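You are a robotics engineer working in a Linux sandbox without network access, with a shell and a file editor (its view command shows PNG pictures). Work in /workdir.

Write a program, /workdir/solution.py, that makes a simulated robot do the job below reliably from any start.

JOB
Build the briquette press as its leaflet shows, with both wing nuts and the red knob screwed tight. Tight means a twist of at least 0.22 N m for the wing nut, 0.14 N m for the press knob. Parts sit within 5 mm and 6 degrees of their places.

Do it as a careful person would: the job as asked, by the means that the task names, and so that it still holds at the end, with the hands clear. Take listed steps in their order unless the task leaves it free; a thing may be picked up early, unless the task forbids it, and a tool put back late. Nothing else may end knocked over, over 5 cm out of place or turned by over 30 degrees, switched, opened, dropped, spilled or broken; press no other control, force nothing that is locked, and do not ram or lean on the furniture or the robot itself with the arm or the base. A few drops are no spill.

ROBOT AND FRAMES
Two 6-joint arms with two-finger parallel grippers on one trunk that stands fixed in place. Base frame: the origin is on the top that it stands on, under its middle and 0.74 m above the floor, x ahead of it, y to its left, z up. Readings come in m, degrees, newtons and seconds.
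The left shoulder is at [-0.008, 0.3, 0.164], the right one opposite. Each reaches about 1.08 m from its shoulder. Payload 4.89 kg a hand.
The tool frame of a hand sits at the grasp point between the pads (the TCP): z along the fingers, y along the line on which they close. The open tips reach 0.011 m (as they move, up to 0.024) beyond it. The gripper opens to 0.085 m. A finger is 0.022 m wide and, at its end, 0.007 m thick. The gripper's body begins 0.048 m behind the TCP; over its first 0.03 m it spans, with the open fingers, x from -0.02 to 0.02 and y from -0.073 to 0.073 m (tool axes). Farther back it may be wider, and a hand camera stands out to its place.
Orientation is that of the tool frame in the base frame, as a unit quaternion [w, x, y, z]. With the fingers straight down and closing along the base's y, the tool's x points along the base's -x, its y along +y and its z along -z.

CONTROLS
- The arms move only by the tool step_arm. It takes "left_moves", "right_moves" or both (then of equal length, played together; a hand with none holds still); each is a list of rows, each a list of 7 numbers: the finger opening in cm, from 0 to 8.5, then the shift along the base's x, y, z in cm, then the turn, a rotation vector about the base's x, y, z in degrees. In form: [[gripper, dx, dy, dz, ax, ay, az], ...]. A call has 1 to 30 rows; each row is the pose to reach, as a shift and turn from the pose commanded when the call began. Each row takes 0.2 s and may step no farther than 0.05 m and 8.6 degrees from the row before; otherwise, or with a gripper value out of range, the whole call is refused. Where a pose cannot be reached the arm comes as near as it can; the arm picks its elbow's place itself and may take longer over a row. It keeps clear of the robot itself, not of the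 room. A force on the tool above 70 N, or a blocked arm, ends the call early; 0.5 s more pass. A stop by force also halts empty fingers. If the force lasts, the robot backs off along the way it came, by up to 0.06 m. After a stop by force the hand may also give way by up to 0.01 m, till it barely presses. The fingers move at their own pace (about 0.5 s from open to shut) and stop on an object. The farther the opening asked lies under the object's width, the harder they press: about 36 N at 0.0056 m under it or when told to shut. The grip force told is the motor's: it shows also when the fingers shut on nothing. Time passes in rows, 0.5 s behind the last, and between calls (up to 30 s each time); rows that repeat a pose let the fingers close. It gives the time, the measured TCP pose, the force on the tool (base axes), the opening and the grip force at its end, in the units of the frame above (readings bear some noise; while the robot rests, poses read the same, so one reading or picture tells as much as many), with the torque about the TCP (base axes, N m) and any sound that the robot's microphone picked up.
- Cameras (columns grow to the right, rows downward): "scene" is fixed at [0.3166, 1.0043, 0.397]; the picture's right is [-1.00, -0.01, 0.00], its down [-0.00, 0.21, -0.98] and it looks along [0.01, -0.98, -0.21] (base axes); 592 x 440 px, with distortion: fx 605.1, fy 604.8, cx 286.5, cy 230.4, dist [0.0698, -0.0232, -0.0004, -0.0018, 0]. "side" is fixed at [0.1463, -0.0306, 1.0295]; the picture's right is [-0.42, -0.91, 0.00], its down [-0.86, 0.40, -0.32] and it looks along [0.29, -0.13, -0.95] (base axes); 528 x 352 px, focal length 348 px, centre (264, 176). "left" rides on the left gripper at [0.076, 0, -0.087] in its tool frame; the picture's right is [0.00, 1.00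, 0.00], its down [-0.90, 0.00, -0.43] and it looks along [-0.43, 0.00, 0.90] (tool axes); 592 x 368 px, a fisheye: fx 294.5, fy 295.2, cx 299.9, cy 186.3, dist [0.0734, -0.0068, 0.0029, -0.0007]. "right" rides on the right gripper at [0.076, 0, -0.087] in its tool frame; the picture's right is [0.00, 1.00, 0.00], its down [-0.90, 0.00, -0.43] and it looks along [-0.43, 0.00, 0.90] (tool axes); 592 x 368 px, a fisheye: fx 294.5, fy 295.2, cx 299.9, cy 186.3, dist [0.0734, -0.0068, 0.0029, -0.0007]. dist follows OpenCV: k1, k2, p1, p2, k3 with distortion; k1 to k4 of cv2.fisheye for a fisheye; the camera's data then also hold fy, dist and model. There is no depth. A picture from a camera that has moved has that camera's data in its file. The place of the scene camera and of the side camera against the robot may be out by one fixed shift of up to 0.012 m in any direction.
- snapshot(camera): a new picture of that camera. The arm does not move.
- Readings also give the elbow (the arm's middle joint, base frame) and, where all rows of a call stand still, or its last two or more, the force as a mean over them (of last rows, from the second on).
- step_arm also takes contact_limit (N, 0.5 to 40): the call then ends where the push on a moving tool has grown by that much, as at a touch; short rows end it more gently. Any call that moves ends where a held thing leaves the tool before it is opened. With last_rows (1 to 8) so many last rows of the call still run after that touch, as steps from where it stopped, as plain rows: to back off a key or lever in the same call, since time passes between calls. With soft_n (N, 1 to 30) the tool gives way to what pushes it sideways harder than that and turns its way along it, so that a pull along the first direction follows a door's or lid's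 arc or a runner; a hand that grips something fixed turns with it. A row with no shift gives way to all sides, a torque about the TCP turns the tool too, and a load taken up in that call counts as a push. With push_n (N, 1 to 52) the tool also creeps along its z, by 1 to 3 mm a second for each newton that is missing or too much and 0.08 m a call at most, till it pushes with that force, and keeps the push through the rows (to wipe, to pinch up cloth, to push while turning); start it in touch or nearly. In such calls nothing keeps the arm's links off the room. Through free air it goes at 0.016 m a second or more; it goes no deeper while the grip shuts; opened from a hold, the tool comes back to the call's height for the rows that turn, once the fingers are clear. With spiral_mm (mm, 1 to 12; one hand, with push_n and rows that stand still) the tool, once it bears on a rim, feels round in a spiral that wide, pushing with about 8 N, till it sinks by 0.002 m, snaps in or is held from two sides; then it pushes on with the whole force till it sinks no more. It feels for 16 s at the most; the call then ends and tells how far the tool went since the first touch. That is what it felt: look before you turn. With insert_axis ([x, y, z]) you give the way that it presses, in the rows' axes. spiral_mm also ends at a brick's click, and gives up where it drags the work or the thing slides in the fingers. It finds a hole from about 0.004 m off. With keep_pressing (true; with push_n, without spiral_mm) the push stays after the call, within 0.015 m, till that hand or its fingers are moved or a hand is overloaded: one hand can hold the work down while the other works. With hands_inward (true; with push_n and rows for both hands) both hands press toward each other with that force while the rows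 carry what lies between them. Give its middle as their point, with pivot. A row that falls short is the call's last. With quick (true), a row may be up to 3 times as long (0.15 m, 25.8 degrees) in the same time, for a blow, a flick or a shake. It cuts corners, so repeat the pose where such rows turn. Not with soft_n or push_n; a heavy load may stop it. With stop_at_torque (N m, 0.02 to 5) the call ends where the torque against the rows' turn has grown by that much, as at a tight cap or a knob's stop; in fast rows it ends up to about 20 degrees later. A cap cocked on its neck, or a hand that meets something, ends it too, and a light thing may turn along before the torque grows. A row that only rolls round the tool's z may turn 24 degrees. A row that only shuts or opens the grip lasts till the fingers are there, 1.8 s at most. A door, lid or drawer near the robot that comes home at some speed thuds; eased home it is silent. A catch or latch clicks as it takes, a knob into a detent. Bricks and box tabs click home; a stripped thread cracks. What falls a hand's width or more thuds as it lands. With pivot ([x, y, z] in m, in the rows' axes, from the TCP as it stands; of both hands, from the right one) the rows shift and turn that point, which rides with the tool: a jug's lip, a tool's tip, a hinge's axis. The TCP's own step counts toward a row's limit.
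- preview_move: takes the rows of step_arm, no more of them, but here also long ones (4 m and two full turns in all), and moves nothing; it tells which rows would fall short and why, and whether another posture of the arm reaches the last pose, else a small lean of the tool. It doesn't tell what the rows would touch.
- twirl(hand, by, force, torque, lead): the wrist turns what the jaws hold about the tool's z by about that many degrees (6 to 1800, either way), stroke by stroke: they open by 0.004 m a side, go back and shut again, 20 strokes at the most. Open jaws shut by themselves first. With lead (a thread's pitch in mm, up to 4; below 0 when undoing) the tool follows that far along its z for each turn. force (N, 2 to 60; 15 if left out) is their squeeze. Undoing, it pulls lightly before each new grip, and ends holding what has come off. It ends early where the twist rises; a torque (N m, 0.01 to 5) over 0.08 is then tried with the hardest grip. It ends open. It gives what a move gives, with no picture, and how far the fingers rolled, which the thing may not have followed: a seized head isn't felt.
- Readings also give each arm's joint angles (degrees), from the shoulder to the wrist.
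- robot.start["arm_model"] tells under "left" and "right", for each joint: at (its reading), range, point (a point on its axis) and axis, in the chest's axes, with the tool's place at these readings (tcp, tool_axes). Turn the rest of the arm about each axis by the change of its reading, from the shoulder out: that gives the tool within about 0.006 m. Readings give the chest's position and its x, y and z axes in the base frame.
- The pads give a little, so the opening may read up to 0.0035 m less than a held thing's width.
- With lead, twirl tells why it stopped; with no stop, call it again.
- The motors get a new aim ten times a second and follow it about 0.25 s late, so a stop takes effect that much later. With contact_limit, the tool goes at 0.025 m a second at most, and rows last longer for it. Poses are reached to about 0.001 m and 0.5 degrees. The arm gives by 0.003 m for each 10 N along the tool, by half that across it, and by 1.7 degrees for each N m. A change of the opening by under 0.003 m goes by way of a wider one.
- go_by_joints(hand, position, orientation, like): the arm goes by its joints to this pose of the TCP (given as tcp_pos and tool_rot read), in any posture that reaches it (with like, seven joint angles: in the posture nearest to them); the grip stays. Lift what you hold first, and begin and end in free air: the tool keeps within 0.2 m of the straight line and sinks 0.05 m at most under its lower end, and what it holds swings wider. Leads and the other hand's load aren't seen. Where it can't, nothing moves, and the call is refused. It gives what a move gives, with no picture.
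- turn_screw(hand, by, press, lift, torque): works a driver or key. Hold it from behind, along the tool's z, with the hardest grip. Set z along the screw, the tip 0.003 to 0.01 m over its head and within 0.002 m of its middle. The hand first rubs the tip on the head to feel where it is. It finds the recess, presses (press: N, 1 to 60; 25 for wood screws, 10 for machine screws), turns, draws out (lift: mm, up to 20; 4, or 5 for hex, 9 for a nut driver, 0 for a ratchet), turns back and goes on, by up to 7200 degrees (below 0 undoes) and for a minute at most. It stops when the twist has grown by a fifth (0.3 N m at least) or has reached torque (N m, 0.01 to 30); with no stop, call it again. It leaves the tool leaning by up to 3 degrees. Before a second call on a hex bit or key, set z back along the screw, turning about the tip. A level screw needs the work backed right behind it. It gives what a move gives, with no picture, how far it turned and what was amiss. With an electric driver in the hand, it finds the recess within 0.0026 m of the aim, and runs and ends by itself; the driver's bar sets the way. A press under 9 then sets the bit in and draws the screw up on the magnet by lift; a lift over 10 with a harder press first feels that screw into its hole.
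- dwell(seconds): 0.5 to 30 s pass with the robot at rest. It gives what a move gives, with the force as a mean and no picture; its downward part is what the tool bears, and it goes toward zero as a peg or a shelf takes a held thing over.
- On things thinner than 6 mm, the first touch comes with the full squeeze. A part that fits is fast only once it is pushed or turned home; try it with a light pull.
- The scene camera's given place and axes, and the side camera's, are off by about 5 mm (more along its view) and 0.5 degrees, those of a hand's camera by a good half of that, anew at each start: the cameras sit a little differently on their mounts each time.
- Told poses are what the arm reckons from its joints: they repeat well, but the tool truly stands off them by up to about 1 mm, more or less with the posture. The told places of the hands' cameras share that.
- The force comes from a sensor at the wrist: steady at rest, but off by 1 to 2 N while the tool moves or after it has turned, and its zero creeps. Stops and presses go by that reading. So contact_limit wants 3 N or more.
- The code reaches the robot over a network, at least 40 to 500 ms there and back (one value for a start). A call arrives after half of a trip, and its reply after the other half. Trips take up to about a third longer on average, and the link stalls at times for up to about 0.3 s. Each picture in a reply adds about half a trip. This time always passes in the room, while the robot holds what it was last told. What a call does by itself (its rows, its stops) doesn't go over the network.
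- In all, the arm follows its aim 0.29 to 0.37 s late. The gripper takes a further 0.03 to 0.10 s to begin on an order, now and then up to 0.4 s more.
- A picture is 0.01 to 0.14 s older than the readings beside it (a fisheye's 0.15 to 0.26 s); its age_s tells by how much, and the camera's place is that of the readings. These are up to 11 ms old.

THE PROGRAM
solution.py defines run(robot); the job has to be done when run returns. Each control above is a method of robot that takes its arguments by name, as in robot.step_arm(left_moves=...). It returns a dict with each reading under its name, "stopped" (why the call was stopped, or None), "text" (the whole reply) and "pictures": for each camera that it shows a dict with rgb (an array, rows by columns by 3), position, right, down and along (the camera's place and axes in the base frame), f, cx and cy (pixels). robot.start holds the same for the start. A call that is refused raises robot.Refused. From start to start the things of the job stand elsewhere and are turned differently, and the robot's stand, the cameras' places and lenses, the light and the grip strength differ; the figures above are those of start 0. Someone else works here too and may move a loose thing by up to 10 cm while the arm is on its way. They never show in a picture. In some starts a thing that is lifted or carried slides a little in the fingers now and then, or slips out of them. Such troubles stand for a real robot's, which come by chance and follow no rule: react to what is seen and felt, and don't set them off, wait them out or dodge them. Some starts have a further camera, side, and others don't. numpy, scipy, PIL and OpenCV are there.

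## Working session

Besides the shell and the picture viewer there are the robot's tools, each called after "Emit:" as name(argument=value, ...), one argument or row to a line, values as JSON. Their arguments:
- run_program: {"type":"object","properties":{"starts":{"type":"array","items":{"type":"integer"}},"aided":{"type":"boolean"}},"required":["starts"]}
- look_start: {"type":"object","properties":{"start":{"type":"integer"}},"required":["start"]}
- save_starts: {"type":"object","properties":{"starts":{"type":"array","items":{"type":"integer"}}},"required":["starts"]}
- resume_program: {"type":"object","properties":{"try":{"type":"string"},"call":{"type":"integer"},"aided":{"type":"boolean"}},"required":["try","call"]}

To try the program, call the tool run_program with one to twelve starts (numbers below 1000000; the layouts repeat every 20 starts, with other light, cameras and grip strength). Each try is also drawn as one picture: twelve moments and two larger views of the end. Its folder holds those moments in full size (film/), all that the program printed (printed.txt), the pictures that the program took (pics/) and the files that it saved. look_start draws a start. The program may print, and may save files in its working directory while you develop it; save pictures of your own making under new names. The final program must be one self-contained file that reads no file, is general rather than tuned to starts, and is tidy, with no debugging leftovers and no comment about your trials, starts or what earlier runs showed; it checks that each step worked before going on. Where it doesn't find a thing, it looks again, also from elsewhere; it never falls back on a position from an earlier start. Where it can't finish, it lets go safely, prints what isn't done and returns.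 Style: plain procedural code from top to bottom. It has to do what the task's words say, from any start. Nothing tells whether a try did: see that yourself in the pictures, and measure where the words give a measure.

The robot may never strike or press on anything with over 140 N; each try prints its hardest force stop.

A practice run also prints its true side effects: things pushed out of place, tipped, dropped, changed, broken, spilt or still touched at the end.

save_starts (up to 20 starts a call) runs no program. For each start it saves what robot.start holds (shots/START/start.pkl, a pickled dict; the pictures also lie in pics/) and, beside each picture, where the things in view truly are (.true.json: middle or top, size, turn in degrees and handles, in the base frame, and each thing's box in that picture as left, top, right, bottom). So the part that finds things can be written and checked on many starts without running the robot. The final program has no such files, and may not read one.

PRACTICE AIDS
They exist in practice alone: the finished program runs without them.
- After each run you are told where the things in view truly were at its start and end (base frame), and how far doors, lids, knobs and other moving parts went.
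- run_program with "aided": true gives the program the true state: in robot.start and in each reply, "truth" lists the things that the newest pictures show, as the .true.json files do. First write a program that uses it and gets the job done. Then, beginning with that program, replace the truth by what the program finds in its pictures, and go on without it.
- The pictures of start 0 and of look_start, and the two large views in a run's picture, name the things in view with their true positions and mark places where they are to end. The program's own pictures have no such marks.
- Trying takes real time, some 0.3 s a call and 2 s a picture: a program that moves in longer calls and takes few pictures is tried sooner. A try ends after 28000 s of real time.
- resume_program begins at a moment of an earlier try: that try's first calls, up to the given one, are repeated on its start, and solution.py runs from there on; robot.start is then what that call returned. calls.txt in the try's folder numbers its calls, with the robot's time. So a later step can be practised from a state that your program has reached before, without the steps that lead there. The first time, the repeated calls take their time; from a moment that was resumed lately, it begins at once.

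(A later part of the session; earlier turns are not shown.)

```bash
cd /workdir && ls && cat tail.py && diff tail.py exp_drop.py; cat build.sh
```

```text
a.py
ba.py
build.sh
calls.py
cam.py
col.py
crop.py
dev.py
ed.py
exp.py
exp_drop.py
exp_nut.py
layouts.py
lib0.py
meas.pkl
meas.py
pics
runs
sheet.py
shots
show.py
solution.py
src
start0
t_bar.py
t_bar2.py
t_close.py
t_disc.py
t_ld2.py
t_load.py
t_low.py
t_noise.py
t_nut.py
t_pipe.py
t_plan.py
t_shelf.py
t_shelf2.py
t_show.py
t_stat.py
t_survey.py
t_sv.py
t_tw.py
t_wing.py
tail.py
v
z2.py
zoom.py


import pickle as _pk, time as _tm, traceback as _tb
np.set_printoptions(suppress=True, precision=1, linewidth=200)
_D = {"things": [], "pending": [], "n": 0, "log": [], "t": 0, "truth": [], "hand": None, "calls": []}
_NAME={'base':'press base','pin':'core pin','disc':'ejector disc','pipe':'press pipe','plate':'guide plate','nut':'wing nut','plunger':'hollow plunger','bar':'press bar'}
def _p(*a): _D.setdefault("f", open("log.txt", "w") if "f" not in _D else None); print("[%d %.0f]" % (_D["n"], _D["t"]), *a, file=_D["f"], flush=True)
def _flush():
    h = _D["hand"]
    for n, v, rgb, meta in _D["pending"]:
        T = list(_D["things"]) + ([h["load"]["part"]] if h["load"] else [])
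        _D["log"].append(dict(meta, n=n, things=[(t["kind"], t["pose"], next((i + 1 for i, s in enumerate(SEATS) if s is t["seat"]), 0)) for t in T if t["kind"] != "clutter"], load=bool(h["load"])))
    _D["pending"] = []
class _Robot:
    def __init__(s, r): s.r = r; s.start = r.start; s.Refused = r.Refused
    def __getattr__(s, k):
        def f(**kw):
            _flush()
            if _D["t"] > _D.get("limit", 1500) or _D["n"] > 800: raise RuntimeError("dev limit")
            try: r = getattr(s.r, k)(**kw)
            except s.Refused as e: _D["n"] += 1; _p("REFUSED", k, e); raise
            _D["n"] += 1; _D["t"] = r.get("clock", _D["t"]); _D["truth"] = r.get("truth", _D["truth"]); _D["last"] = r
            _D["calls"].append((_D["n"], k, kw, {a: b for a, b in r.items() if a not in ("pictures", "text")}))
            odd = {a[-5:]: str(b).split(";")[0] for a, b in r.items() if ("reach" in a and "every" not in a) or "short" in a or a == "heard"}
            if odd or (r["stopped"] and "as much as was asked" not in r["stopped"]): _p("   !", k, (r["stopped"] or "").split(";")[0][:110], odd)
            return r
        return f
def _wrap(name, after=None, before=None):
    g = globals()[name]
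    def f(*a, **k):
        b = before(*a, **k) if before else None
        r = g(*a, **k)
        if after: after(r, b, *a, **k)
        return r
    globals()[name] = f
def _d(A): return np.r_[A[:3, 3] * 1000, turn_between(np.eye(4), A)]
def _tr(t):
    c = [x for x in _D["truth"] if x["name"] == _NAME.get(t["kind"])]
    if not c: return ""
    x = min(c, key=lambda x: norm(np.array(x["centre"]) - middle_of(t)))
    return "truth-est %s tilt %s" % ((np.array(x["centre"]) - middle_of(t)) * 1000, x.get("tilt"))
def _look(v, b, hand):
    pic = _D["last"]["pictures"][hand["side"]]
    _D["hand"] = hand; _D["pending"].append((_D["n"], v, None, dict(pic={k: x for k, x in pic.items() if k != "rgb"}, tool=hand["tool"], width=hand["width"], mount=hand["mount"], truth=_D["truth"], grasp=hand["load"] and hand["load"]["grasp"])))
_wrap("look", _look)
_wrap("build_press", None, lambda hand, T: _D.__setitem__("things", T))
def _sv(T, b, hand): _p("survey", len(T), _d(hand[0]["mount"]), _d(hand[1]["mount"]), [t["kind"] for t in T] if len(T) != 22 else "")
_wrap("survey", _sv)
_wrap("take_hold", lambda r, b, hand, plan, T: _p("picked", r, "w %.1f" % (hand["width"] * 1000)), lambda hand, plan, T: _p("PICK", hand["side"][0], plan["part"]["kind"], plan["part"]["pose"][:3, 3] * 1000, "tilt %.0f lean %.0f cost %.1f w %.0f" % (tilt_of(plan["part"]["pose"]), tilt_of(plan["tool"] @ DOWN), plan["cost"], plan["width"] * 1000)))
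_wrap("pin_down", lambda r, b, t, V, T: len(V) == 1 and _p("  seen %.2f" % likeness(t, V, T), _d(inv(b) @ t["pose"]), _tr(t)), lambda t, V, T: t["pose"])
_wrap("check_load", lambda r, b, hand, v, T: _p("  in hand %.2f" % likeness(hand["load"]["part"], [v], T), _d(shift(*-inv(b)[:3, 3]) @ inv(hand["load"]["grasp"]) @ b @ shift(*inv(b)[:3, 3])), _tr(hand["load"]["part"])), lambda hand, v, T: hand["load"]["grasp"])
_wrap("follow_base", lambda r, b, V, T: _p("  base", r, "%.2f" % likeness(assembly(T)[0], V, T), _d(inv(b) @ assembly(T)[0]["pose"])[[0, 1, 5]]), lambda V, T: assembly(T)[0]["pose"])
_wrap("feel_down", lambda r, b, hand, *a, **k: _p("  down %.1f" % (r * 1000), "stop" if _D["last"]["stopped"] else "", _D["last"][hand["side"] + "_force"]))
_wrap("find_in_seat", lambda r, b, seat, V, T, *a: _p("  seated", len(V), *([("%.2f" % likeness(r[0], V, T)), _d(inv(place_of(seat, T)) @ r[0]["pose"]), _tr(r[0])] if r else ["NO %.2f" % _D["lk"]])))
_wrap("forget_moved", lambda r, b, V, T: len(b) > len(T) and _p("  MOVED", [(t["kind"], middle_of(t) * 1000) for t in without(b, *T)]), lambda V, T: list(T))
_print = print
def print(*a, **k):
    _print(*a, **k)
    if "file" not in k: _p("SAY", *a)
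_wrap("likeness", lambda r, *a: _D.__setitem__("lk", r))
_wrap("tighten", lambda r, b, hand, *a: _p("  tighten", r, [c[3][hand["side"] + "_wrist_torque"][2] for c in _D["calls"][b:]], "z %.1f" % (hand["tool"][2, 3] * 1000)), lambda *a: len(_D["calls"]))
_wrap("take_stock", lambda r, b, V, T: _p("  stock", len(V), "cpu %.0f" % (_tm.process_time() - b), {k: len(of_kind(T, k)) for k, c in COUNTS.items() if len(of_kind(T, k)) != c}, [(t["kind"], middle_of(t) * 1000, round(tilt_of(t["pose"]))) for t in T if tilt_of(t["pose"]) > 5]), lambda *a: _tm.process_time())
_wrap("start_thread", lambda r, b, hand: _p("  thread", r, "%.1f" % ((hand["tool"][2, 3] - b) * 1000)), lambda hand: hand["tool"][2, 3])
_run = run
def run(robot):
    try: _run(_Robot(robot))
    except Exception: print(_tb.format_exc()[-400:])
    finally:
        _flush(); _pk.dump((_D["log"], _D["calls"]), open("log.pkl", "wb")); print("t", _D["t"], "calls", _D["n"], "cpu %.0f" % _tm.process_time())
69a70,84
> _play = play
> _D["dropped"] = set(); _D["limit"] = 1700
> def play(hand, rows, **options):
>     if "rng" not in _D: _D["rng"] = np.random.default_rng(int(hand["robot"].start["pictures"]["left"]["rgb"].sum()))
>     load = hand["load"]
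>     if load and not options and len(rows) > 9 and "tossed" not in load:
>         load["tossed"] = True; kind = load["part"]["kind"]
>         if kind not in _D["dropped"] and _D["rng"].random() < _CHANCE.get(kind, 0):
>             _D["dropped"].add(kind); k = int(_D["rng"].integers(3, len(rows) - 4)); rows = [list(r) for r in rows[:k + 4]]
>             for r in rows[k:k + 3]: r[0] = min(8.5, 100 * hand["width"] + 1)
>             rows += [[0] + rows[-1][1:]] * 3
>             _p("INJECT", kind, "row", k, (hand["tool"][:3, 3] * 1000 + np.array(rows[k][1:4]) * 10))
>     return _play(hand, rows, **options)
> _CHANCE = {"pin": .5, "disc": .2, "pipe": .5, "plate": .5, "nut": 0, "plunger": .5, "bar": .4, "knob": .6}
> SEATS[:] = [s for s in SEATS if s["kind"] != "nut"]
#!/bin/sh
cd /workdir; cat src/[1-8]_*.py > solution.py; [ "$1" = final ] || cat ${1:-tail.py} >> solution.py; python -c "import ast;ast.parse(open('solution.py').read())"
```

```bash
cd /workdir && wc -l src/*.py && cat src/1_*.py src/2_*.py
```

```text
  275 src/1_geometry.py
  376 src/2_seeing.py
  123 src/3_room.py
  154 src/4_planning.py
  309 src/5_moving.py
  212 src/6_handling.py
  146 src/7_job.py
 1595 total
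"""Builds the briquette press in the order of its leaflet.

The hand cameras find the parts by colour and outline. Each part is looked at again before it
is gripped, while it is held over its place, and after it has been let go.
Poses are 4 x 4 matrices in the base frame. Lengths are in metres and angles in degrees;
the shape tables alone are in millimetres.
"""
from itertools import islice, product

import cv2
import numpy as np
from numpy.linalg import inv, norm
from scipy.ndimage import maximum_filter1d
from scipy.spatial import cKDTree
from scipy.spatial.transform import Rotation

MM = 0.001
UP = np.array([0.0, 0.0, 1.0])


# ---------------------------------------------------------------- poses

def shift(x=0.0, y=0.0, z=0.0):
    pose = np.eye(4)
    pose[:3, 3] = x, y, z
    return pose


def turn(x=0.0, y=0.0, z=0.0):
    """The turn by a rotation vector."""
    pose = np.eye(4)
    pose[:3, :3] = cv2.Rodrigues(np.radians([x, y, z]).astype(float))[0]
    return pose


def turn_about(point, vector):
    return shift(*point) @ turn(*vector) @ shift(*-np.asarray(point))


def turn_between(first, second):
    """The rotation vector that takes the first pose to the second."""
    return Rotation.from_matrix(second[:3, :3] @ first[:3, :3].T).as_rotvec(degrees=True)


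def apply(pose, points):
    return np.asarray(points) @ pose[:3, :3].T + pose[:3, 3]


def wrap(angle):
    return (angle + 180) % 360 - 180


def lean_of(direction):
    """The rotation vector that takes the vertical to this direction."""
    axis = np.cross(UP, direction)
    return axis / max(norm(axis), 1e-9) * np.degrees(np.arctan2(norm(axis), direction[2]))


def tilt_of(pose):
    return np.degrees(np.arccos(np.clip(pose[2, 2], -1, 1)))


def yaw_of(pose):
    """The turn about the vertical that is left when the pose's lean is taken out."""
    level = turn(*-lean_of(pose[:3, 2])) @ pose
    return np.degrees(np.arctan2(level[1, 0], level[0, 0]))


# ---------------------------------------------------------------- solids

def circle(centre, radius, spacing):
    """Points on a level circle, and its tangents there."""
    angles = np.linspace(0, 2 * np.pi, max(12, int(2 * np.pi * radius / spacing)), endpoint=False)
    outward = np.c_[np.cos(angles), np.sin(angles), 0 * angles]
    return centre + radius * outward, np.cross(UP, outward)


def segment(start, end, spacing):
    """Points inside a straight edge, and its tangents there."""
    along = np.subtract(end, start)
    count = max(2, int(norm(along) / spacing))
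    shares = (np.arange(count)[:, None] + 1) / (count + 1)
    return start + shares * along, np.tile(along / norm(along), (count, 1))


def cylinder(radius, bottom, top, x=0, rims=(True, True)):
    """An upright cylinder; rims tells whether its lower and upper rim show as edges."""
    radius, bottom, top, x = radius * MM, bottom * MM, top * MM, x * MM
    levels = np.linspace(bottom, top, 2 + int((top - bottom) / 0.008))
    return {"radius": radius, "x": x, "axis": 2, "span": (bottom, top),
            "planes": np.array([[0, 0, -1, -bottom], [0, 0, 1, top]]),
            "edges": [circle([x, 0, z], radius, 0.003) for z, shows in zip((bottom, top), rims) if shows],
            "skin": np.vstack([circle([x, 0, z], radius, 0.008)[0] for z in levels])}


def prism(corners, half_width, y=0):
    """A convex outline in x and z, drawn out along y."""
    corners = np.array(corners) * MM
    span = (y - half_width) * MM, (y + half_width) * MM
    planes, edges, skin = [[0, -1, 0, -span[0]], [0, 1, 0, span[1]]], [], []
    for first, second in zip(corners, np.roll(corners, -1, axis=0)):
        normal = np.array([second[1] - first[1], first[0] - second[0]]) / norm(second - first)
        normal *= np.sign(normal @ (first - corners.mean(axis=0)))
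        planes.append([normal[0], 0, normal[1], normal @ first])
        edges.append(segment([first[0], span[0], first[1]], [first[0], span[1], first[1]], 0.004))
        edges += [segment([first[0], side, first[1]], [second[0], side, second[1]], 0.005) for side in span]
        skin += [[x, side, z]
                 for x, z in np.linspace(first, second, 1 + int(norm(second - first) / 0.007), endpoint=False)
                 for side in np.linspace(*span, 2 + min(int(half_width / 4), 10))]
    return {"axis": 1, "span": span, "planes": np.array(planes), "edges": edges, "skin": np.array(skin)}


def box(half_length, half_width, bottom, top, x=0, y=0):
    left, right = x - half_length, x + half_length
    return prism([(left, bottom), (right, bottom), (right, top), (left, top)], half_width, y)


def mirrored(corners, half_width):
    return [prism([(side * x, z) for x, z in corners], half_width) for side in (1, -1)]


def distance_to_solids(solids, points):
    """Signed distance of points, given in the solids' own frame."""
    nearest = np.full(points.shape[:-1], np.inf)
    for solid in solids:
        if "radius" in solid:
            across = np.hypot(points[..., 0] - solid["x"], points[..., 1]) - solid["radius"]
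        else:
            across = (points @ solid["planes"][2:, :3].T - solid["planes"][2:, 3]).max(axis=-1)
        coordinate = points[..., solid["axis"]]
        along = np.maximum(solid["span"][0] - coordinate, coordinate - solid["span"][1])
        outside = np.hypot(np.maximum(across, 0), np.maximum(along, 0))
        nearest = np.minimum(nearest, outside + np.minimum(np.maximum(across, along), 0))
    return nearest


def blocks_sight(solid, points, eye):
    """Which of the lines from the points to the eye pass through the solid."""
    graze = 0.0003
    rays = eye - points
    rates = rays @ solid["planes"][:, :3].T + 1e-12
    crossings = (solid["planes"][:, 3] - graze - points @ solid["planes"][:, :3].T) / rates
    enter = np.where(rates < 0, crossings, 0).max(axis=1, initial=0)
    leave = np.where(rates > 0, crossings, 1).min(axis=1, initial=1)
    if "radius" in solid:
        offsets = points[:, :2] - [solid["x"], 0]
        squares = (rays[:, :2] ** 2).sum(axis=1) + 1e-12
        closest = -(offsets * rays[:, :2]).sum(axis=1) / squares
        excess = ((offsets ** 2).sum(axis=1) - (solid["radius"] - graze) ** 2) / squares
        half_chord = np.sqrt(np.maximum(closest ** 2 - excess, 0))
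        enter, leave = np.maximum(enter, closest - half_chord), np.minimum(leave, closest + half_chord)
    return enter < leave


def is_inside(form, points):
    inside = distance_to_solids(form["solids"], points) < 0
    for x, radius, _, dark in form["holes"]:
        if not dark:
            inside &= np.hypot(points[..., 0] - x * MM, points[..., 1]) > radius * MM
    return inside


def shape(solids, colour=None, holes=()):
    """Solids with what is needed to see and avoid them. A hole is (x, radius, z, dark inside)."""
    skin = np.vstack([solid["skin"] for solid in solids])
    low, high = skin.min(axis=0), skin.max(axis=0)
    form = {"solids": solids, "colour": colour, "holes": holes, "skin": skin,
            "round": all("radius" in solid for solid in solids),
            "middle": (low + high) / 2, "reach": norm(high - low) / 2}
    if colour:
        axes = [np.linspace(a + 1.5 * MM, b - 1.5 * MM, 9) for a, b in zip(low, high)]
        grid = np.stack(np.meshgrid(*axes), axis=-1).reshape(-1, 3)
        form["core"] = grid[is_inside(form, grid)]
    return form


# Each shape stands on its origin, with its length along x.
BORES = (-64, 0, 64)
POSTS = (-114, 114)
SLOTS = (-44, 0, 44)
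WING = [(7.5, 3.3), (15.8, 6.4), (21, 15.5), (20.8, 23.5), (17.2, 26.1), (11.8, 24.3), (7.2, 13)]
LEAFLET = [(4, 68), (220, 68), (220, 350), (150, 350)]
SHAPES = {
    "base": shape([box(135, 42, 0, 24)] + [cylinder(9, 24, 89, x) for x in POSTS]
                  + [cylinder(3.9, 89, 108, x) for x in POSTS], "green", [(x, 5.5, 24, True) for x in BORES]),
    "pin": shape([cylinder(5, 4, 96, rims=(True, False)), cylinder(3, 0, 100, rims=(False, True))], "grey"),
    "disc": shape([cylinder(17.9, 1.6, 13.7), cylinder(16, 0, 14.4, rims=(False, False)),
                   cylinder(16.1, 16, 16.2, rims=(False, True))], "white", [(0, 5.6, 14.4, True)]),
    "pipe": shape([cylinder(20.5, 0, 75, rims=(True, False))], "grey", [(0, 18.6, 75, True)]),
    "plate": shape([box(132, 29, 0, 10)], "blue",
                   [(x, 21.7, 10, False) for x in BORES] + [(x, 5, 10, False) for x in POSTS]),
    "nut": shape([cylinder(9, 0, 13.8)] + mirrored(WING, 2.4), "brass", [(0, 4.1, 13.8, True)]),
    "plunger": shape([cylinder(17, 0, 100), cylinder(6, 100, 108, rims=(True, False)),
                      cylinder(3.5, 108, 112, rims=(False, False))], "beech"),
    "bar": shape([box(88, 18, 0, 22), cylinder(3.9, 22, 31)], "mahogany"),
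    "knob": shape([cylinder(11, 0, 18), cylinder(21, 18, 30), cylinder(15, 30, 35.5, rims=(False, False)),
                   cylinder(8, 35.5, 39, rims=(False, False))], "red"),
    "rack": shape([box(65, 22, 0, 35)], "pine"),
    "rest": shape([box(92, 7, 0, 12)] + [box(6, 38, 0, 12, x) for x in (-92, 92)]),
    "shelf": shape([box(110, 800, 54, 68, x=110), {**prism(LEAFLET, 800), "edges": []}]),
}
# The leaflet's steps: the part, its places along the base, the heights of its foot where it is
# seated and where it first meets the assembly (all in mm), and the loose part that it goes onto.
STEPS = [("pin", BORES, 4, 24, None), ("disc", BORES, 24, 104, "pin"), ("pipe", BORES, 24, 104, None),
         ("plate", (0,), 89, 108, None), ("nut", POSTS, 99, 108, None), ("plunger", BORES, 40, 104, "pin"),
         ("bar", (0,), 140, 152, "plunger"), ("knob", (0,), 162, 171, "bar")]
SEATS = [{"kind": kind, "pose": shift(x * MM, 0, foot * MM), "entry": entry * MM, "onto": onto}
         for kind, places, foot, entry, onto in STEPS for x in places]


def distance_to(thing, points):
    return distance_to_solids(thing["shape"]["solids"], apply(inv(thing["pose"]), points))


def middle_of(thing):
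    return apply(thing["pose"], thing["shape"]["middle"])


def top_of(thing):
    return apply(thing["pose"], 2 * thing["shape"]["middle"])


def skin_of(thing):
    return apply(thing["pose"], thing["shape"]["skin"])


def new_thing(kind, pose):
    return {"kind": kind, "shape": SHAPES[kind], "pose": pose, "seat": None}


def resting(kind, height=0.0, roll=0, spin=0):
    """The pose of a part that rests at a height, spun about its own axis and then rolled about x."""
    pose = turn(x=roll) @ turn(z=spin) @ shift(z=-SHAPES[kind]["middle"][2])
    return shift(z=height - apply(pose, SHAPES[kind]["skin"])[:, 2].min()) @ pose


def move_all(things, motion):
    for thing in things:
        thing["pose"] = motion @ thing["pose"]


def of_kind(things, kind):
    return [thing for thing in things if thing["kind"] == kind]


def without(things, *left_out):
    return [thing for thing in things if not any(thing is other for other in left_out)]


# ---------------------------------------------------------------- the hand's own shape

DOWN = turn(y=180)
HAND_FRAME = DOWN @ turn(z=90)
HAND_SHAPES = {}
FINGER_SOLIDS = 8


def tip_length(opening):
    """How far the fingertips reach beyond the TCP: they swing forward as they close."""
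    return np.sqrt(0.057 ** 2 - (opening / 2 - 0.0052) ** 2) - 0.0323


def hand_at(tool, opening):
    """The gripper and its camera, as a thing."""
    gap = round(opening / MM)
    if gap not in HAND_SHAPES:
        pad, tip = gap / 2, -tip_length(gap * MM) / MM
        HAND_SHAPES[gap] = shape(
            mirrored([(pad, tip), (pad + 7.5, tip), (pad + 7.5, tip + 38), (pad, tip + 38)], 11)
            + mirrored([(pad + 7, tip + 8), (pad + 14, tip + 18), (pad + 17, tip + 40), (pad + 7, tip + 40)], 8)
            + mirrored([(pad + 1, tip + 39), (pad + 14, tip + 37), (pad + 31, tip + 45), (pad / 5 + 64, 70),
                        (pad / 5 + 62, 92), (7, 80)], 14)
            + mirrored([(pad + 1, tip + 41), (pad + 13, tip + 38), (pad + 15, tip + 48), (20, 80), (7, 76)], 19.5)
            + [box(30, 20, 48, 78), cylinder(44, 76, 150), box(25, 32, 78, 125, y=72)])
    return {"kind": "hand", "shape": HAND_SHAPES[gap], "pose": tool @ HAND_FRAME}


# ---------------------------------------------------------------- pictures

# Ranges of hue, saturation and lightness, as logarithms relative to the bench's own colour.
COLOURS = {
    "bench": ((-0.09, 0.08), (-0.22, 0.25), (-1.5, 1.0)),
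    "green": ((0.5, 9.0), (-9.0, -0.2), (-2.0, 2.0)),
    "blue": ((-0.6, 0.4), (-9.0, -0.95), (-2.0, 2.0)),
    "red": ((-9.0, -0.55), (-0.3, 9.0), (-3.0, 2.0)),
    "brass": ((0.33, 9.0), (-0.15, 9.0), (-2.0, 2.0)),
    "beech": ((0.06, 0.33), (0.08, 0.7), (-1.5, 1.0)),
    "pine": ((0.05, 0.3), (-0.25, 0.3), (-1.0, 1.0)),
    "mahogany": ((-0.5, -0.09), (0.05, 0.9), (-2.0, 0.5)),
    "grey": ((-0.25, 0.25), (-0.95, -0.15), (-3.0, 2.0)),
    "white": ((-0.2, 0.2), (-0.9, -0.25), (0.2, 2.0)),
}
# The share of a part's outline that usually shows as edges, where that is less than most of it.
USUAL_EDGES = {"pin": 0.6, "nut": 0.55, "plunger": 0.7}
UNLIKELY, LIKELY, SURE = 0.25, 0.6, 0.85


def make_view(picture, mount, hand):
    """A hand camera's picture with its colours put relative to the bench."""
    rgb = picture["rgb"].astype(np.float32) + 4
    red, green, blue = cv2.split(np.log(cv2.GaussianBlur(rgb, (0, 0), 0.8)))
    warm, yellow = red - green, green - blue
    wood = (warm > 0.13) & (warm < 0.45) & (yellow > 0.15) & (yellow < 0.55) & (green > np.log(45))
    if wood.sum() < 500:
        wood[:] = True
    bench = [np.median(channel[wood]) for channel in (warm, yellow, green)]
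    warm, yellow = warm - bench[0], yellow - bench[1]
    rgb /= np.exp([bench[2] + bench[0], bench[2], bench[2] - bench[1]])
    detail = rgb @ np.float32([[1 / 3, 1.5, 0], [1 / 3, -1.5, 1.5], [1 / 3, 0, -1.5]])
    detail = np.dstack([cv2.GaussianBlur(detail[..., k], (0, 0), blur) for k, blur in enumerate((0.6, 1.0, 1.0))])
    told = shift(*picture["position"])
    axes = np.column_stack([picture["right"], picture["down"], picture["along"]])
    told[:3, :3] = Rotation.from_matrix(axes).as_matrix()
    view = {"told": told, "camera": told @ mount, "hand": hand, "dist": picture["dist"],
            "focal": np.array([picture["f"], picture["fy"]]),
            "centre": np.array([picture["cx"], picture["cy"]]) - 0.5,
            "tones": np.dstack([yellow - 1.15 * warm, yellow + warm, green - bench[2]]),
            "detail": detail, "masks": {}, "levels": {}}
    beside_fingers = np.ones(green.shape, np.float32)
    for solid in hand["shape"]["solids"][:FINGER_SOLIDS]:
        pixels = project(view, apply(hand["pose"], solid["skin"]))
        cv2.fillConvexPoly(beside_fingers, cv2.convexHull(pixels.astype(np.int32)), 0)
    view["open"] = cv2.erode(beside_fingers, np.ones((21, 21), np.uint8))
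    return view


def project(view, points):
    local = (points - view["camera"][:3, 3]) @ view["camera"][:3, :3]
< truncated lines 337-378 >
... edge points of a thing, their tangents, and which of them bound a dark hole."""
    eye = apply(inv(thing["pose"]), view["camera"][:3, 3])
    edges = []
    for solid in thing["shape"]["solids"]:
        edges += [(*edge, False) for edge in solid["edges"]]
        bottom, top = solid["span"]
        if "radius" in solid and top - bottom > 0.006:
            bearing = np.arctan2(eye[1], eye[0] - solid["x"])
            spread = np.arccos(min(1, solid["radius"] / np.hypot(eye[1], eye[0] - solid["x"])))
            for angle in (bearing - spread, bearing + spread) if spread else ():
                x, y = solid["x"] + solid["radius"] * np.cos(angle), solid["radius"] * np.sin(angle)
                edges.append((*segment([x, y, bottom], [x, y, top], 0.004), False))
    for x, radius, z, dark in thing["shape"]["holes"]:
        edges.append((*circle([x * MM, 0, z * MM], radius * MM, 0.003), dark))
    points = apply(thing["pose"], np.vstack([edge[0] for edge in edges]))
    tangents = np.vstack([edge[1] for edge in edges]) @ thing["pose"][:3, :3].T
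    dark = np.concatenate([np.full(len(edge[0]), edge[2]) for edge in edges])
    seen = in_sight(view, points, [thing] + without(others, thing))
    return points[seen], tangents[seen], dark[seen]


def picture_normals(view, points, tangents):
    pixels = project(view, points)
    along = project(view, points + 1e-4 * tangents) - pixels
    along /= norm(along, axis=-1, keepdims=True) + 1e-12
    return pixels, along[..., ::-1] * [1, -1]


def match_edges(thing, view, others, reach):
    """Seeks the picture's edge within reach pixels of each point of the outline.

    Gives the points, how many pixels off the edges lie, how strong they are, and by how many
    pixels each point moves towards its edge per metre along x, y and z.
    """
    points, tangents, dark = outline(thing, view, others)
    if not len(points):
        return points, np.zeros(0), np.zeros(0), points
    pixels, normals = picture_normals(view, points, tangents)
    steps = np.arange(-reach - 1, reach + 1.01, 0.5)
    lines = pixels[:, None] + normals[:, None] * steps[:, None]
    aside = (normals[:, ::-1] * [1, -1])[:, None]
    profiles = np.mean([sample(view["detail"], lines + k * aside, cv2.INTER_CUBIC) for k in (-1.2, 0, 1.2)], axis=0)
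    slopes, steps = profiles[:, 2:] - profiles[:, :-2], steps[2:-2]
    contrast = norm(slopes, axis=2)
    contrast[dark] *= slopes[dark][..., 0] < 0
    before, here, after = contrast[:, :-2], contrast[:, 1:-1], contrast[:, 2:]
    peaks = here * ((here >= before) & (here > after))
    best = np.arange(len(points)), np.argmax(np.sqrt(peaks) * np.exp(-0.7 * (steps / reach) ** 2), axis=1)
    between = (before[best] - after[best]) / (before[best] - 2 * here[best] + after[best] - 1e-9)
    gains = [((project(view, points + step) - pixels) * normals).sum(axis=1) for step in 1e-4 * np.eye(3)]
    return points, steps[best[1]] + 0.25 * np.clip(between, -1, 1), peaks[best], np.column_stack(gains) / 1e-4


def motion_gains(points, gains, pose):
    """Pixels moved per metre along, and per degree about, the axes of the pose."""
    turning = np.radians(np.cross(points - pose[:3, 3], gains))
    return np.hstack([gains @ pose[:3, :3], turning @ pose[:3, :3]])


def nudge(motion):
    return shift(*motion[:3]) @ turn(*motion[3:])


# How far a fit may be expected to move a thing: along x, y, z, then about x, y, z.
STANDING = np.array([0.003, 0.003, 0, 0, 0, 3])
SWAYING = np.array([0.001, 0.001, 0, 1, 1, 0])
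FREE = np.array([0.003, 0.003, 0.003, 3, 3, 3])
FIXED = np.zeros(6)
CAMERA_PLAY = np.array([0.001, 0.001, 0.001, 0.1, 0.1, 0.1])


def fit(groups, views, others, play=STANDING, reaches=(4, 3, 2), axes=np.eye(4), camera_play=FIXED):
    """Moves each group of things as one, and if asked the camera on its mount, till the
    outlines lie on the pictures' edges."""
    motions = np.zeros((len(groups) + 1, 6))
    everything = sum(groups, []) + without(others, *sum(groups, []))
    for reach in reaches:
        normal_matrix, pull = np.eye(motions.size), -motions.ravel()
        pivots = [shift(*middle_of(group[0]) - axes[:3, 3]) @ axes for group in groups]
        for index, group in enumerate(groups):
            columns = np.r_[6 * index:6 * index + 6, motions.size - 6:motions.size]
            for thing, view in product(group, views):
                points, offsets, contrast, gains = match_edges(thing, view, everything, reach)
                weights = np.clip(contrast / 0.05, 0, 1) ** 2 / (1 + (3 * offsets / reach) ** 2)
                rows = np.hstack([motion_gains(points, gains, pivots[index]) * play,
                                  -motion_gains(points, gains, view["camera"]) * camera_play])
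                normal_matrix[np.ix_(columns, columns)] += rows.T @ (rows * weights[:, None])
                pull[columns] += rows.T @ (weights * offsets)
        steps = np.linalg.solve(normal_matrix, pull).reshape(-1, 6)
        motions += steps
        for group, pivot, step in zip(groups, pivots, steps):
            move_all(group, pivot @ nudge(step * play) @ inv(pivot))
        for view in views:
            view["camera"] = view["camera"] @ nudge(steps[-1] * camera_play)


def edge_shares(thing, views, others, motions, upright=1.0):
    """For each small motion of a thing, the share of its outline that then lies along edges.
    What runs up and down the picture counts with the weight upright."""
    total, count = np.zeros(len(motions)), 2
    for view in views:
        points, tangents, _ = outline(thing, view, others)
        if len(points):
            every = 1 + len(points) * len(motions) * len(views) // 200000
            moved = points[::every] @ motions[:, :3, :3].transpose(0, 2, 1) + motions[:, None, :3, 3]
            pixels, normals = project(view, moved), picture_normals(view, points, tangents)[1][::every]
            weights = every * normals ** 2 @ [upright, 1]
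            normals *= max(1.2, MM * view["focal"][0] / norm(middle_of(thing) - view["camera"][:3, 3]))
            across, along = [norm(sample(view["detail"], pixels + step) - sample(view["detail"], pixels - step), axis=2)
                             for step in (normals, normals[:, ::-1] * [1, -1])]
            total += np.clip((across - 2 * along - 0.015) / 0.05, 0, 1) @ weights
            count += weights.sum()
    return total / count


def slides(thing, span, turns, axes=np.eye(4)):
    """Motions of a thing in the x-y plane of the axes, with so many steps of turn about their z."""
    pivot = shift(*middle_of(thing) - axes[:3, 3]) @ axes
    angles = np.arange(-turns, turns + 1) * np.degrees(0.0018 / thing["shape"]["reach"])
    if thing["shape"]["round"] and abs(thing["pose"][:3, 2] @ axes[:3, 2]) > 0.99:
        angles, span = [0], 2 * span
    steps = np.arange(-span, span + 1e-6, 0.0015)
    shifts = np.array([shift(x, y) for x, y in product(steps, steps)])
    return pivot @ np.vstack([shifts @ turn(z=angle) for angle in angles]) @ inv(pivot)


def best_slide(thing, views, others):
    """The small motion on the bench that brings the thing's outline onto the most edges."""
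    motions = slides(thing, 0.009, 3)
    travelled = norm((motions @ thing["pose"])[:, :3, 3] - thing["pose"][:3, 3], axis=1)
    return motions[(edge_shares(thing, views, others, motions) - 10 * travelled / len(views)).argmax()]


def times_seen(thing, views, others):
    """In how many of the views a thing should show, counting one that shows half of it as half."""
    core = apply(thing["pose"], thing["shape"]["core"])
    return sum(in_sight(view, core, without(others, thing)).mean() for view in views)


def colour_share(thing, views, others):
    """The share of a thing's visible body that has its colour."""
    coloured = []
    core = apply(thing["pose"], thing["shape"]["core"])
    for view in views:
        pixels = project(view, core[in_sight(view, core, without(others, thing))]).round().astype(int)
        coloured += list(colour_mask(view, thing["shape"]["colour"])[pixels[:, 1], pixels[:, 0]])
    return sum(coloured) / (len(coloured) + 2)


def edge_share(thing, views, others, upright=1.0):
    return edge_shares(thing, views, others, np.eye(4)[None], upright)[0]


def likeness(thing, views, others, enough_colour=0.22):
    """How well the pictures agree that the thing is where it is thought to be; about 1 if it is.
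    Little of its own colour is asked for, since the metal parts mirror what is around them."""
    edges = edge_share(thing, views, others) / USUAL_EDGES.get(thing["kind"], 0.8)
    return edges * min(1, colour_share(thing, views, others) / enough_colour)


def pin_down(thing, views, others):
    """Corrects the pose of a thing that is within a centimetre of it; tells whether it is there."""
    thing["pose"] = best_slide(thing, views, others) @ thing["pose"]
    fit([[thing]], views, others)
    return likeness(thing, views, others) > LIKELY


def find_lean(thing, views, others):
    """Lets a thing lean where the views show clearly that it does not lie flat."""
    leaning = dict(thing)
    fit([[leaning]], views, without(others, thing), FREE, reaches=(8, 6, 4, 3, 2))
    misfits = []
    for guess in (thing, leaning):
        offsets = np.concatenate([match_edges(guess, view, without(others, thing), 3)[1] for view in views])
        misfits.append(np.minimum(abs(offsets), 1.5).sum() / (len(offsets) + 1))
    if misfits[1] < 0.8 * misfits[0] and norm(turn_between(thing["pose"], leaning["pose"])[:2]) > 2:
        thing["pose"] = leaning["pose"]


# ---------------------------------------------------------------- searching the bench

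CELL = 0.003
AREA = np.stack(np.meshgrid(np.arange(0.0, 0.66, CELL), np.arange(-0.58, 0.36, CELL), indexing="ij"), axis=-1)
LEVELS = np.arange(0.005, 0.22, 0.008)


def area_at(height):
    return np.dstack([AREA, np.full(AREA.shape[:2], height)])


def colour_votes(views, colour, height):
    """For each cell of the area, the share of the views that see this colour at this height."""
    votes, voters = 0, 0.3
    for view in views:
        if height not in view["levels"]:
            pixels = project(view, area_at(height)).astype(np.float32)
            view["levels"][height] = pixels, in_frame(view, pixels) & (sample(view["open"], pixels) > 0.5)
        pixels, valid = view["levels"][height]
        votes, voters = votes + valid * sample(colour_mask(view, colour), pixels), voters + valid
    return (votes / voters).astype(np.float32)


def candidates(kind, views, stance, others):
    """Poses of a part in this stance, the likeliest first: its colour fills it and ends around it."""
    form = SHAPES[kind]
    yaws = np.arange(0, 360, 4 if form["reach"] > 0.065 else 10)
    if abs(stance[2, 2]) > 0.99:
        yaws = yaws[yaws < (1 if form["round"] else 180)]
    heights = apply(stance, form["core"])[:, 2]
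    levels = LEVELS[(LEVELS > heights.min() - MM) & (LEVELS < heights.max() + MM)][::-1]
    levels = levels[::1 + len(levels) // 6]
    votes = [colour_votes(views, form["colour"], level) ** 2 for level in levels]
    half = int(form["reach"] / CELL) + 5
    offsets = CELL * np.arange(-half, half + 1)
    grid = np.stack(np.meshgrid(offsets, offsets, levels, indexing="ij"), axis=-1)
    weights = levels - levels.min() + 0.02
    scores = []
    for yaw in yaws:
        local = apply(inv(turn(z=yaw) @ stance), grid)
        inside = weights * is_inside(form, local)
        around = weights * (abs(distance_to_solids(form["solids"], local) - 0.007) < 0.005)
        kernel = inside / (inside.sum() + 1e-9) - around / around.sum()
        scores.append(sum(cv2.filter2D(vote, -1, kernel[..., k], borderType=cv2.BORDER_REPLICATE)
                          for k, vote in enumerate(votes)))
    score, best_yaw = np.max(scores, axis=0), np.argmax(scores, axis=0)
    for shelf in of_kind(others, "shelf"):
        score[distance_to(shelf, area_at(0.07)) < 0] *= 0.3
    for clutter in of_kind(others, "clutter"):
        score[cKDTree(skin_of(clutter)[:, :2]).query(AREA, distance_upper_bound=0.01)[0] < 0.01] *= 0.3
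    while score.max() > 0.08:
        cell = np.unravel_index(score.argmax(), score.shape)
        yield shift(*AREA[cell]) @ turn(z=yaws[best_yaw[cell]]) @ stance
        score[norm(AREA - AREA[cell], axis=2) < max(0.02, form["reach"] / 3)] = 0


def overlaps(thing, others):
    core = apply(thing["pose"], thing["shape"]["core"])
    return any(is_inside(other["shape"], apply(inv(other["pose"]), core)).mean() > 0.3 for other in others)


def find(kind, count, views, others, stances):
    """Up to count parts of a kind in the views, apart from the things that are already known."""
    rated = []
    for stance in stances:
        guesses = (new_thing(kind, pose) for pose in candidates(kind, views, stance, others))
        for thing in islice((guess for guess in guesses if not overlaps(guess, others)), 30):
            sure = [other for rating, other in rated if rating > SURE]
            if len(sure) == count:
                return sure
            if pin_down(thing, views, others + sure) and not overlaps(thing, sure):
                rated.append((likeness(thing, views, others + sure, enough_colour=0.5), thing))
    found = []
    for rating, thing in sorted(rated, key=lambda entry: -entry[0]):
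        if rating > LIKELY and len(found) < count and not overlaps(thing, others + found):
            found.append(thing)
    return found


def find_shelf(views):
    """The shelf behind the parts, sought just before the leaflet that stands on it."""
    paper = (colour_votes(views, "white", 0.068) > 0.55).astype(np.uint8)
    paper = cv2.morphologyEx(paper, cv2.MORPH_OPEN, np.ones((1, 25), np.uint8))
    columns = np.flatnonzero(paper.any(axis=0))
    if len(columns) < 60:
        return []
    shelf = new_thing("shelf", shift(np.median(AREA[paper.argmax(axis=0)[columns], columns, 0]) - 0.01))
    shifts = np.array([shift(x * MM) for x in range(-9, 10)])
    move_all([shelf], shifts[edge_shares(shelf, views, [], shifts).argmax()])
    return [shelf]


def find_clutter(views, things):
    """Where no view shows bare bench and no known thing stands, something low is taken to lie."""
    covered = cv2.morphologyEx((colour_votes(views, "bench", LEVELS[0]) < 0.1).astype(np.uint8),
                               cv2.MORPH_OPEN, np.ones((3, 3), np.uint8))
    heights = np.minimum(0.04, 2.5 * CELL * cv2.distanceTransform(covered, cv2.DIST_L2, 3))
    tops = np.dstack([AREA, heights])[::2, ::2][covered[::2, ::2] > 0]
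    for thing in things:
        tops = tops[distance_to(thing, tops * [1, 1, 0] + 0.012 * UP) > 0.012]
    tops = tops[sum(in_sight(view, tops * [1, 1, 0], things) for view in views) >= 2]
    form = {"solids": [], "holes": (), "skin": np.vstack([tops, tops * [1, 1, 0.3]]), "middle": np.zeros(3), "reach": 1}
    return {"kind": "clutter", "shape": form, "pose": np.eye(4), "seat": None}
```

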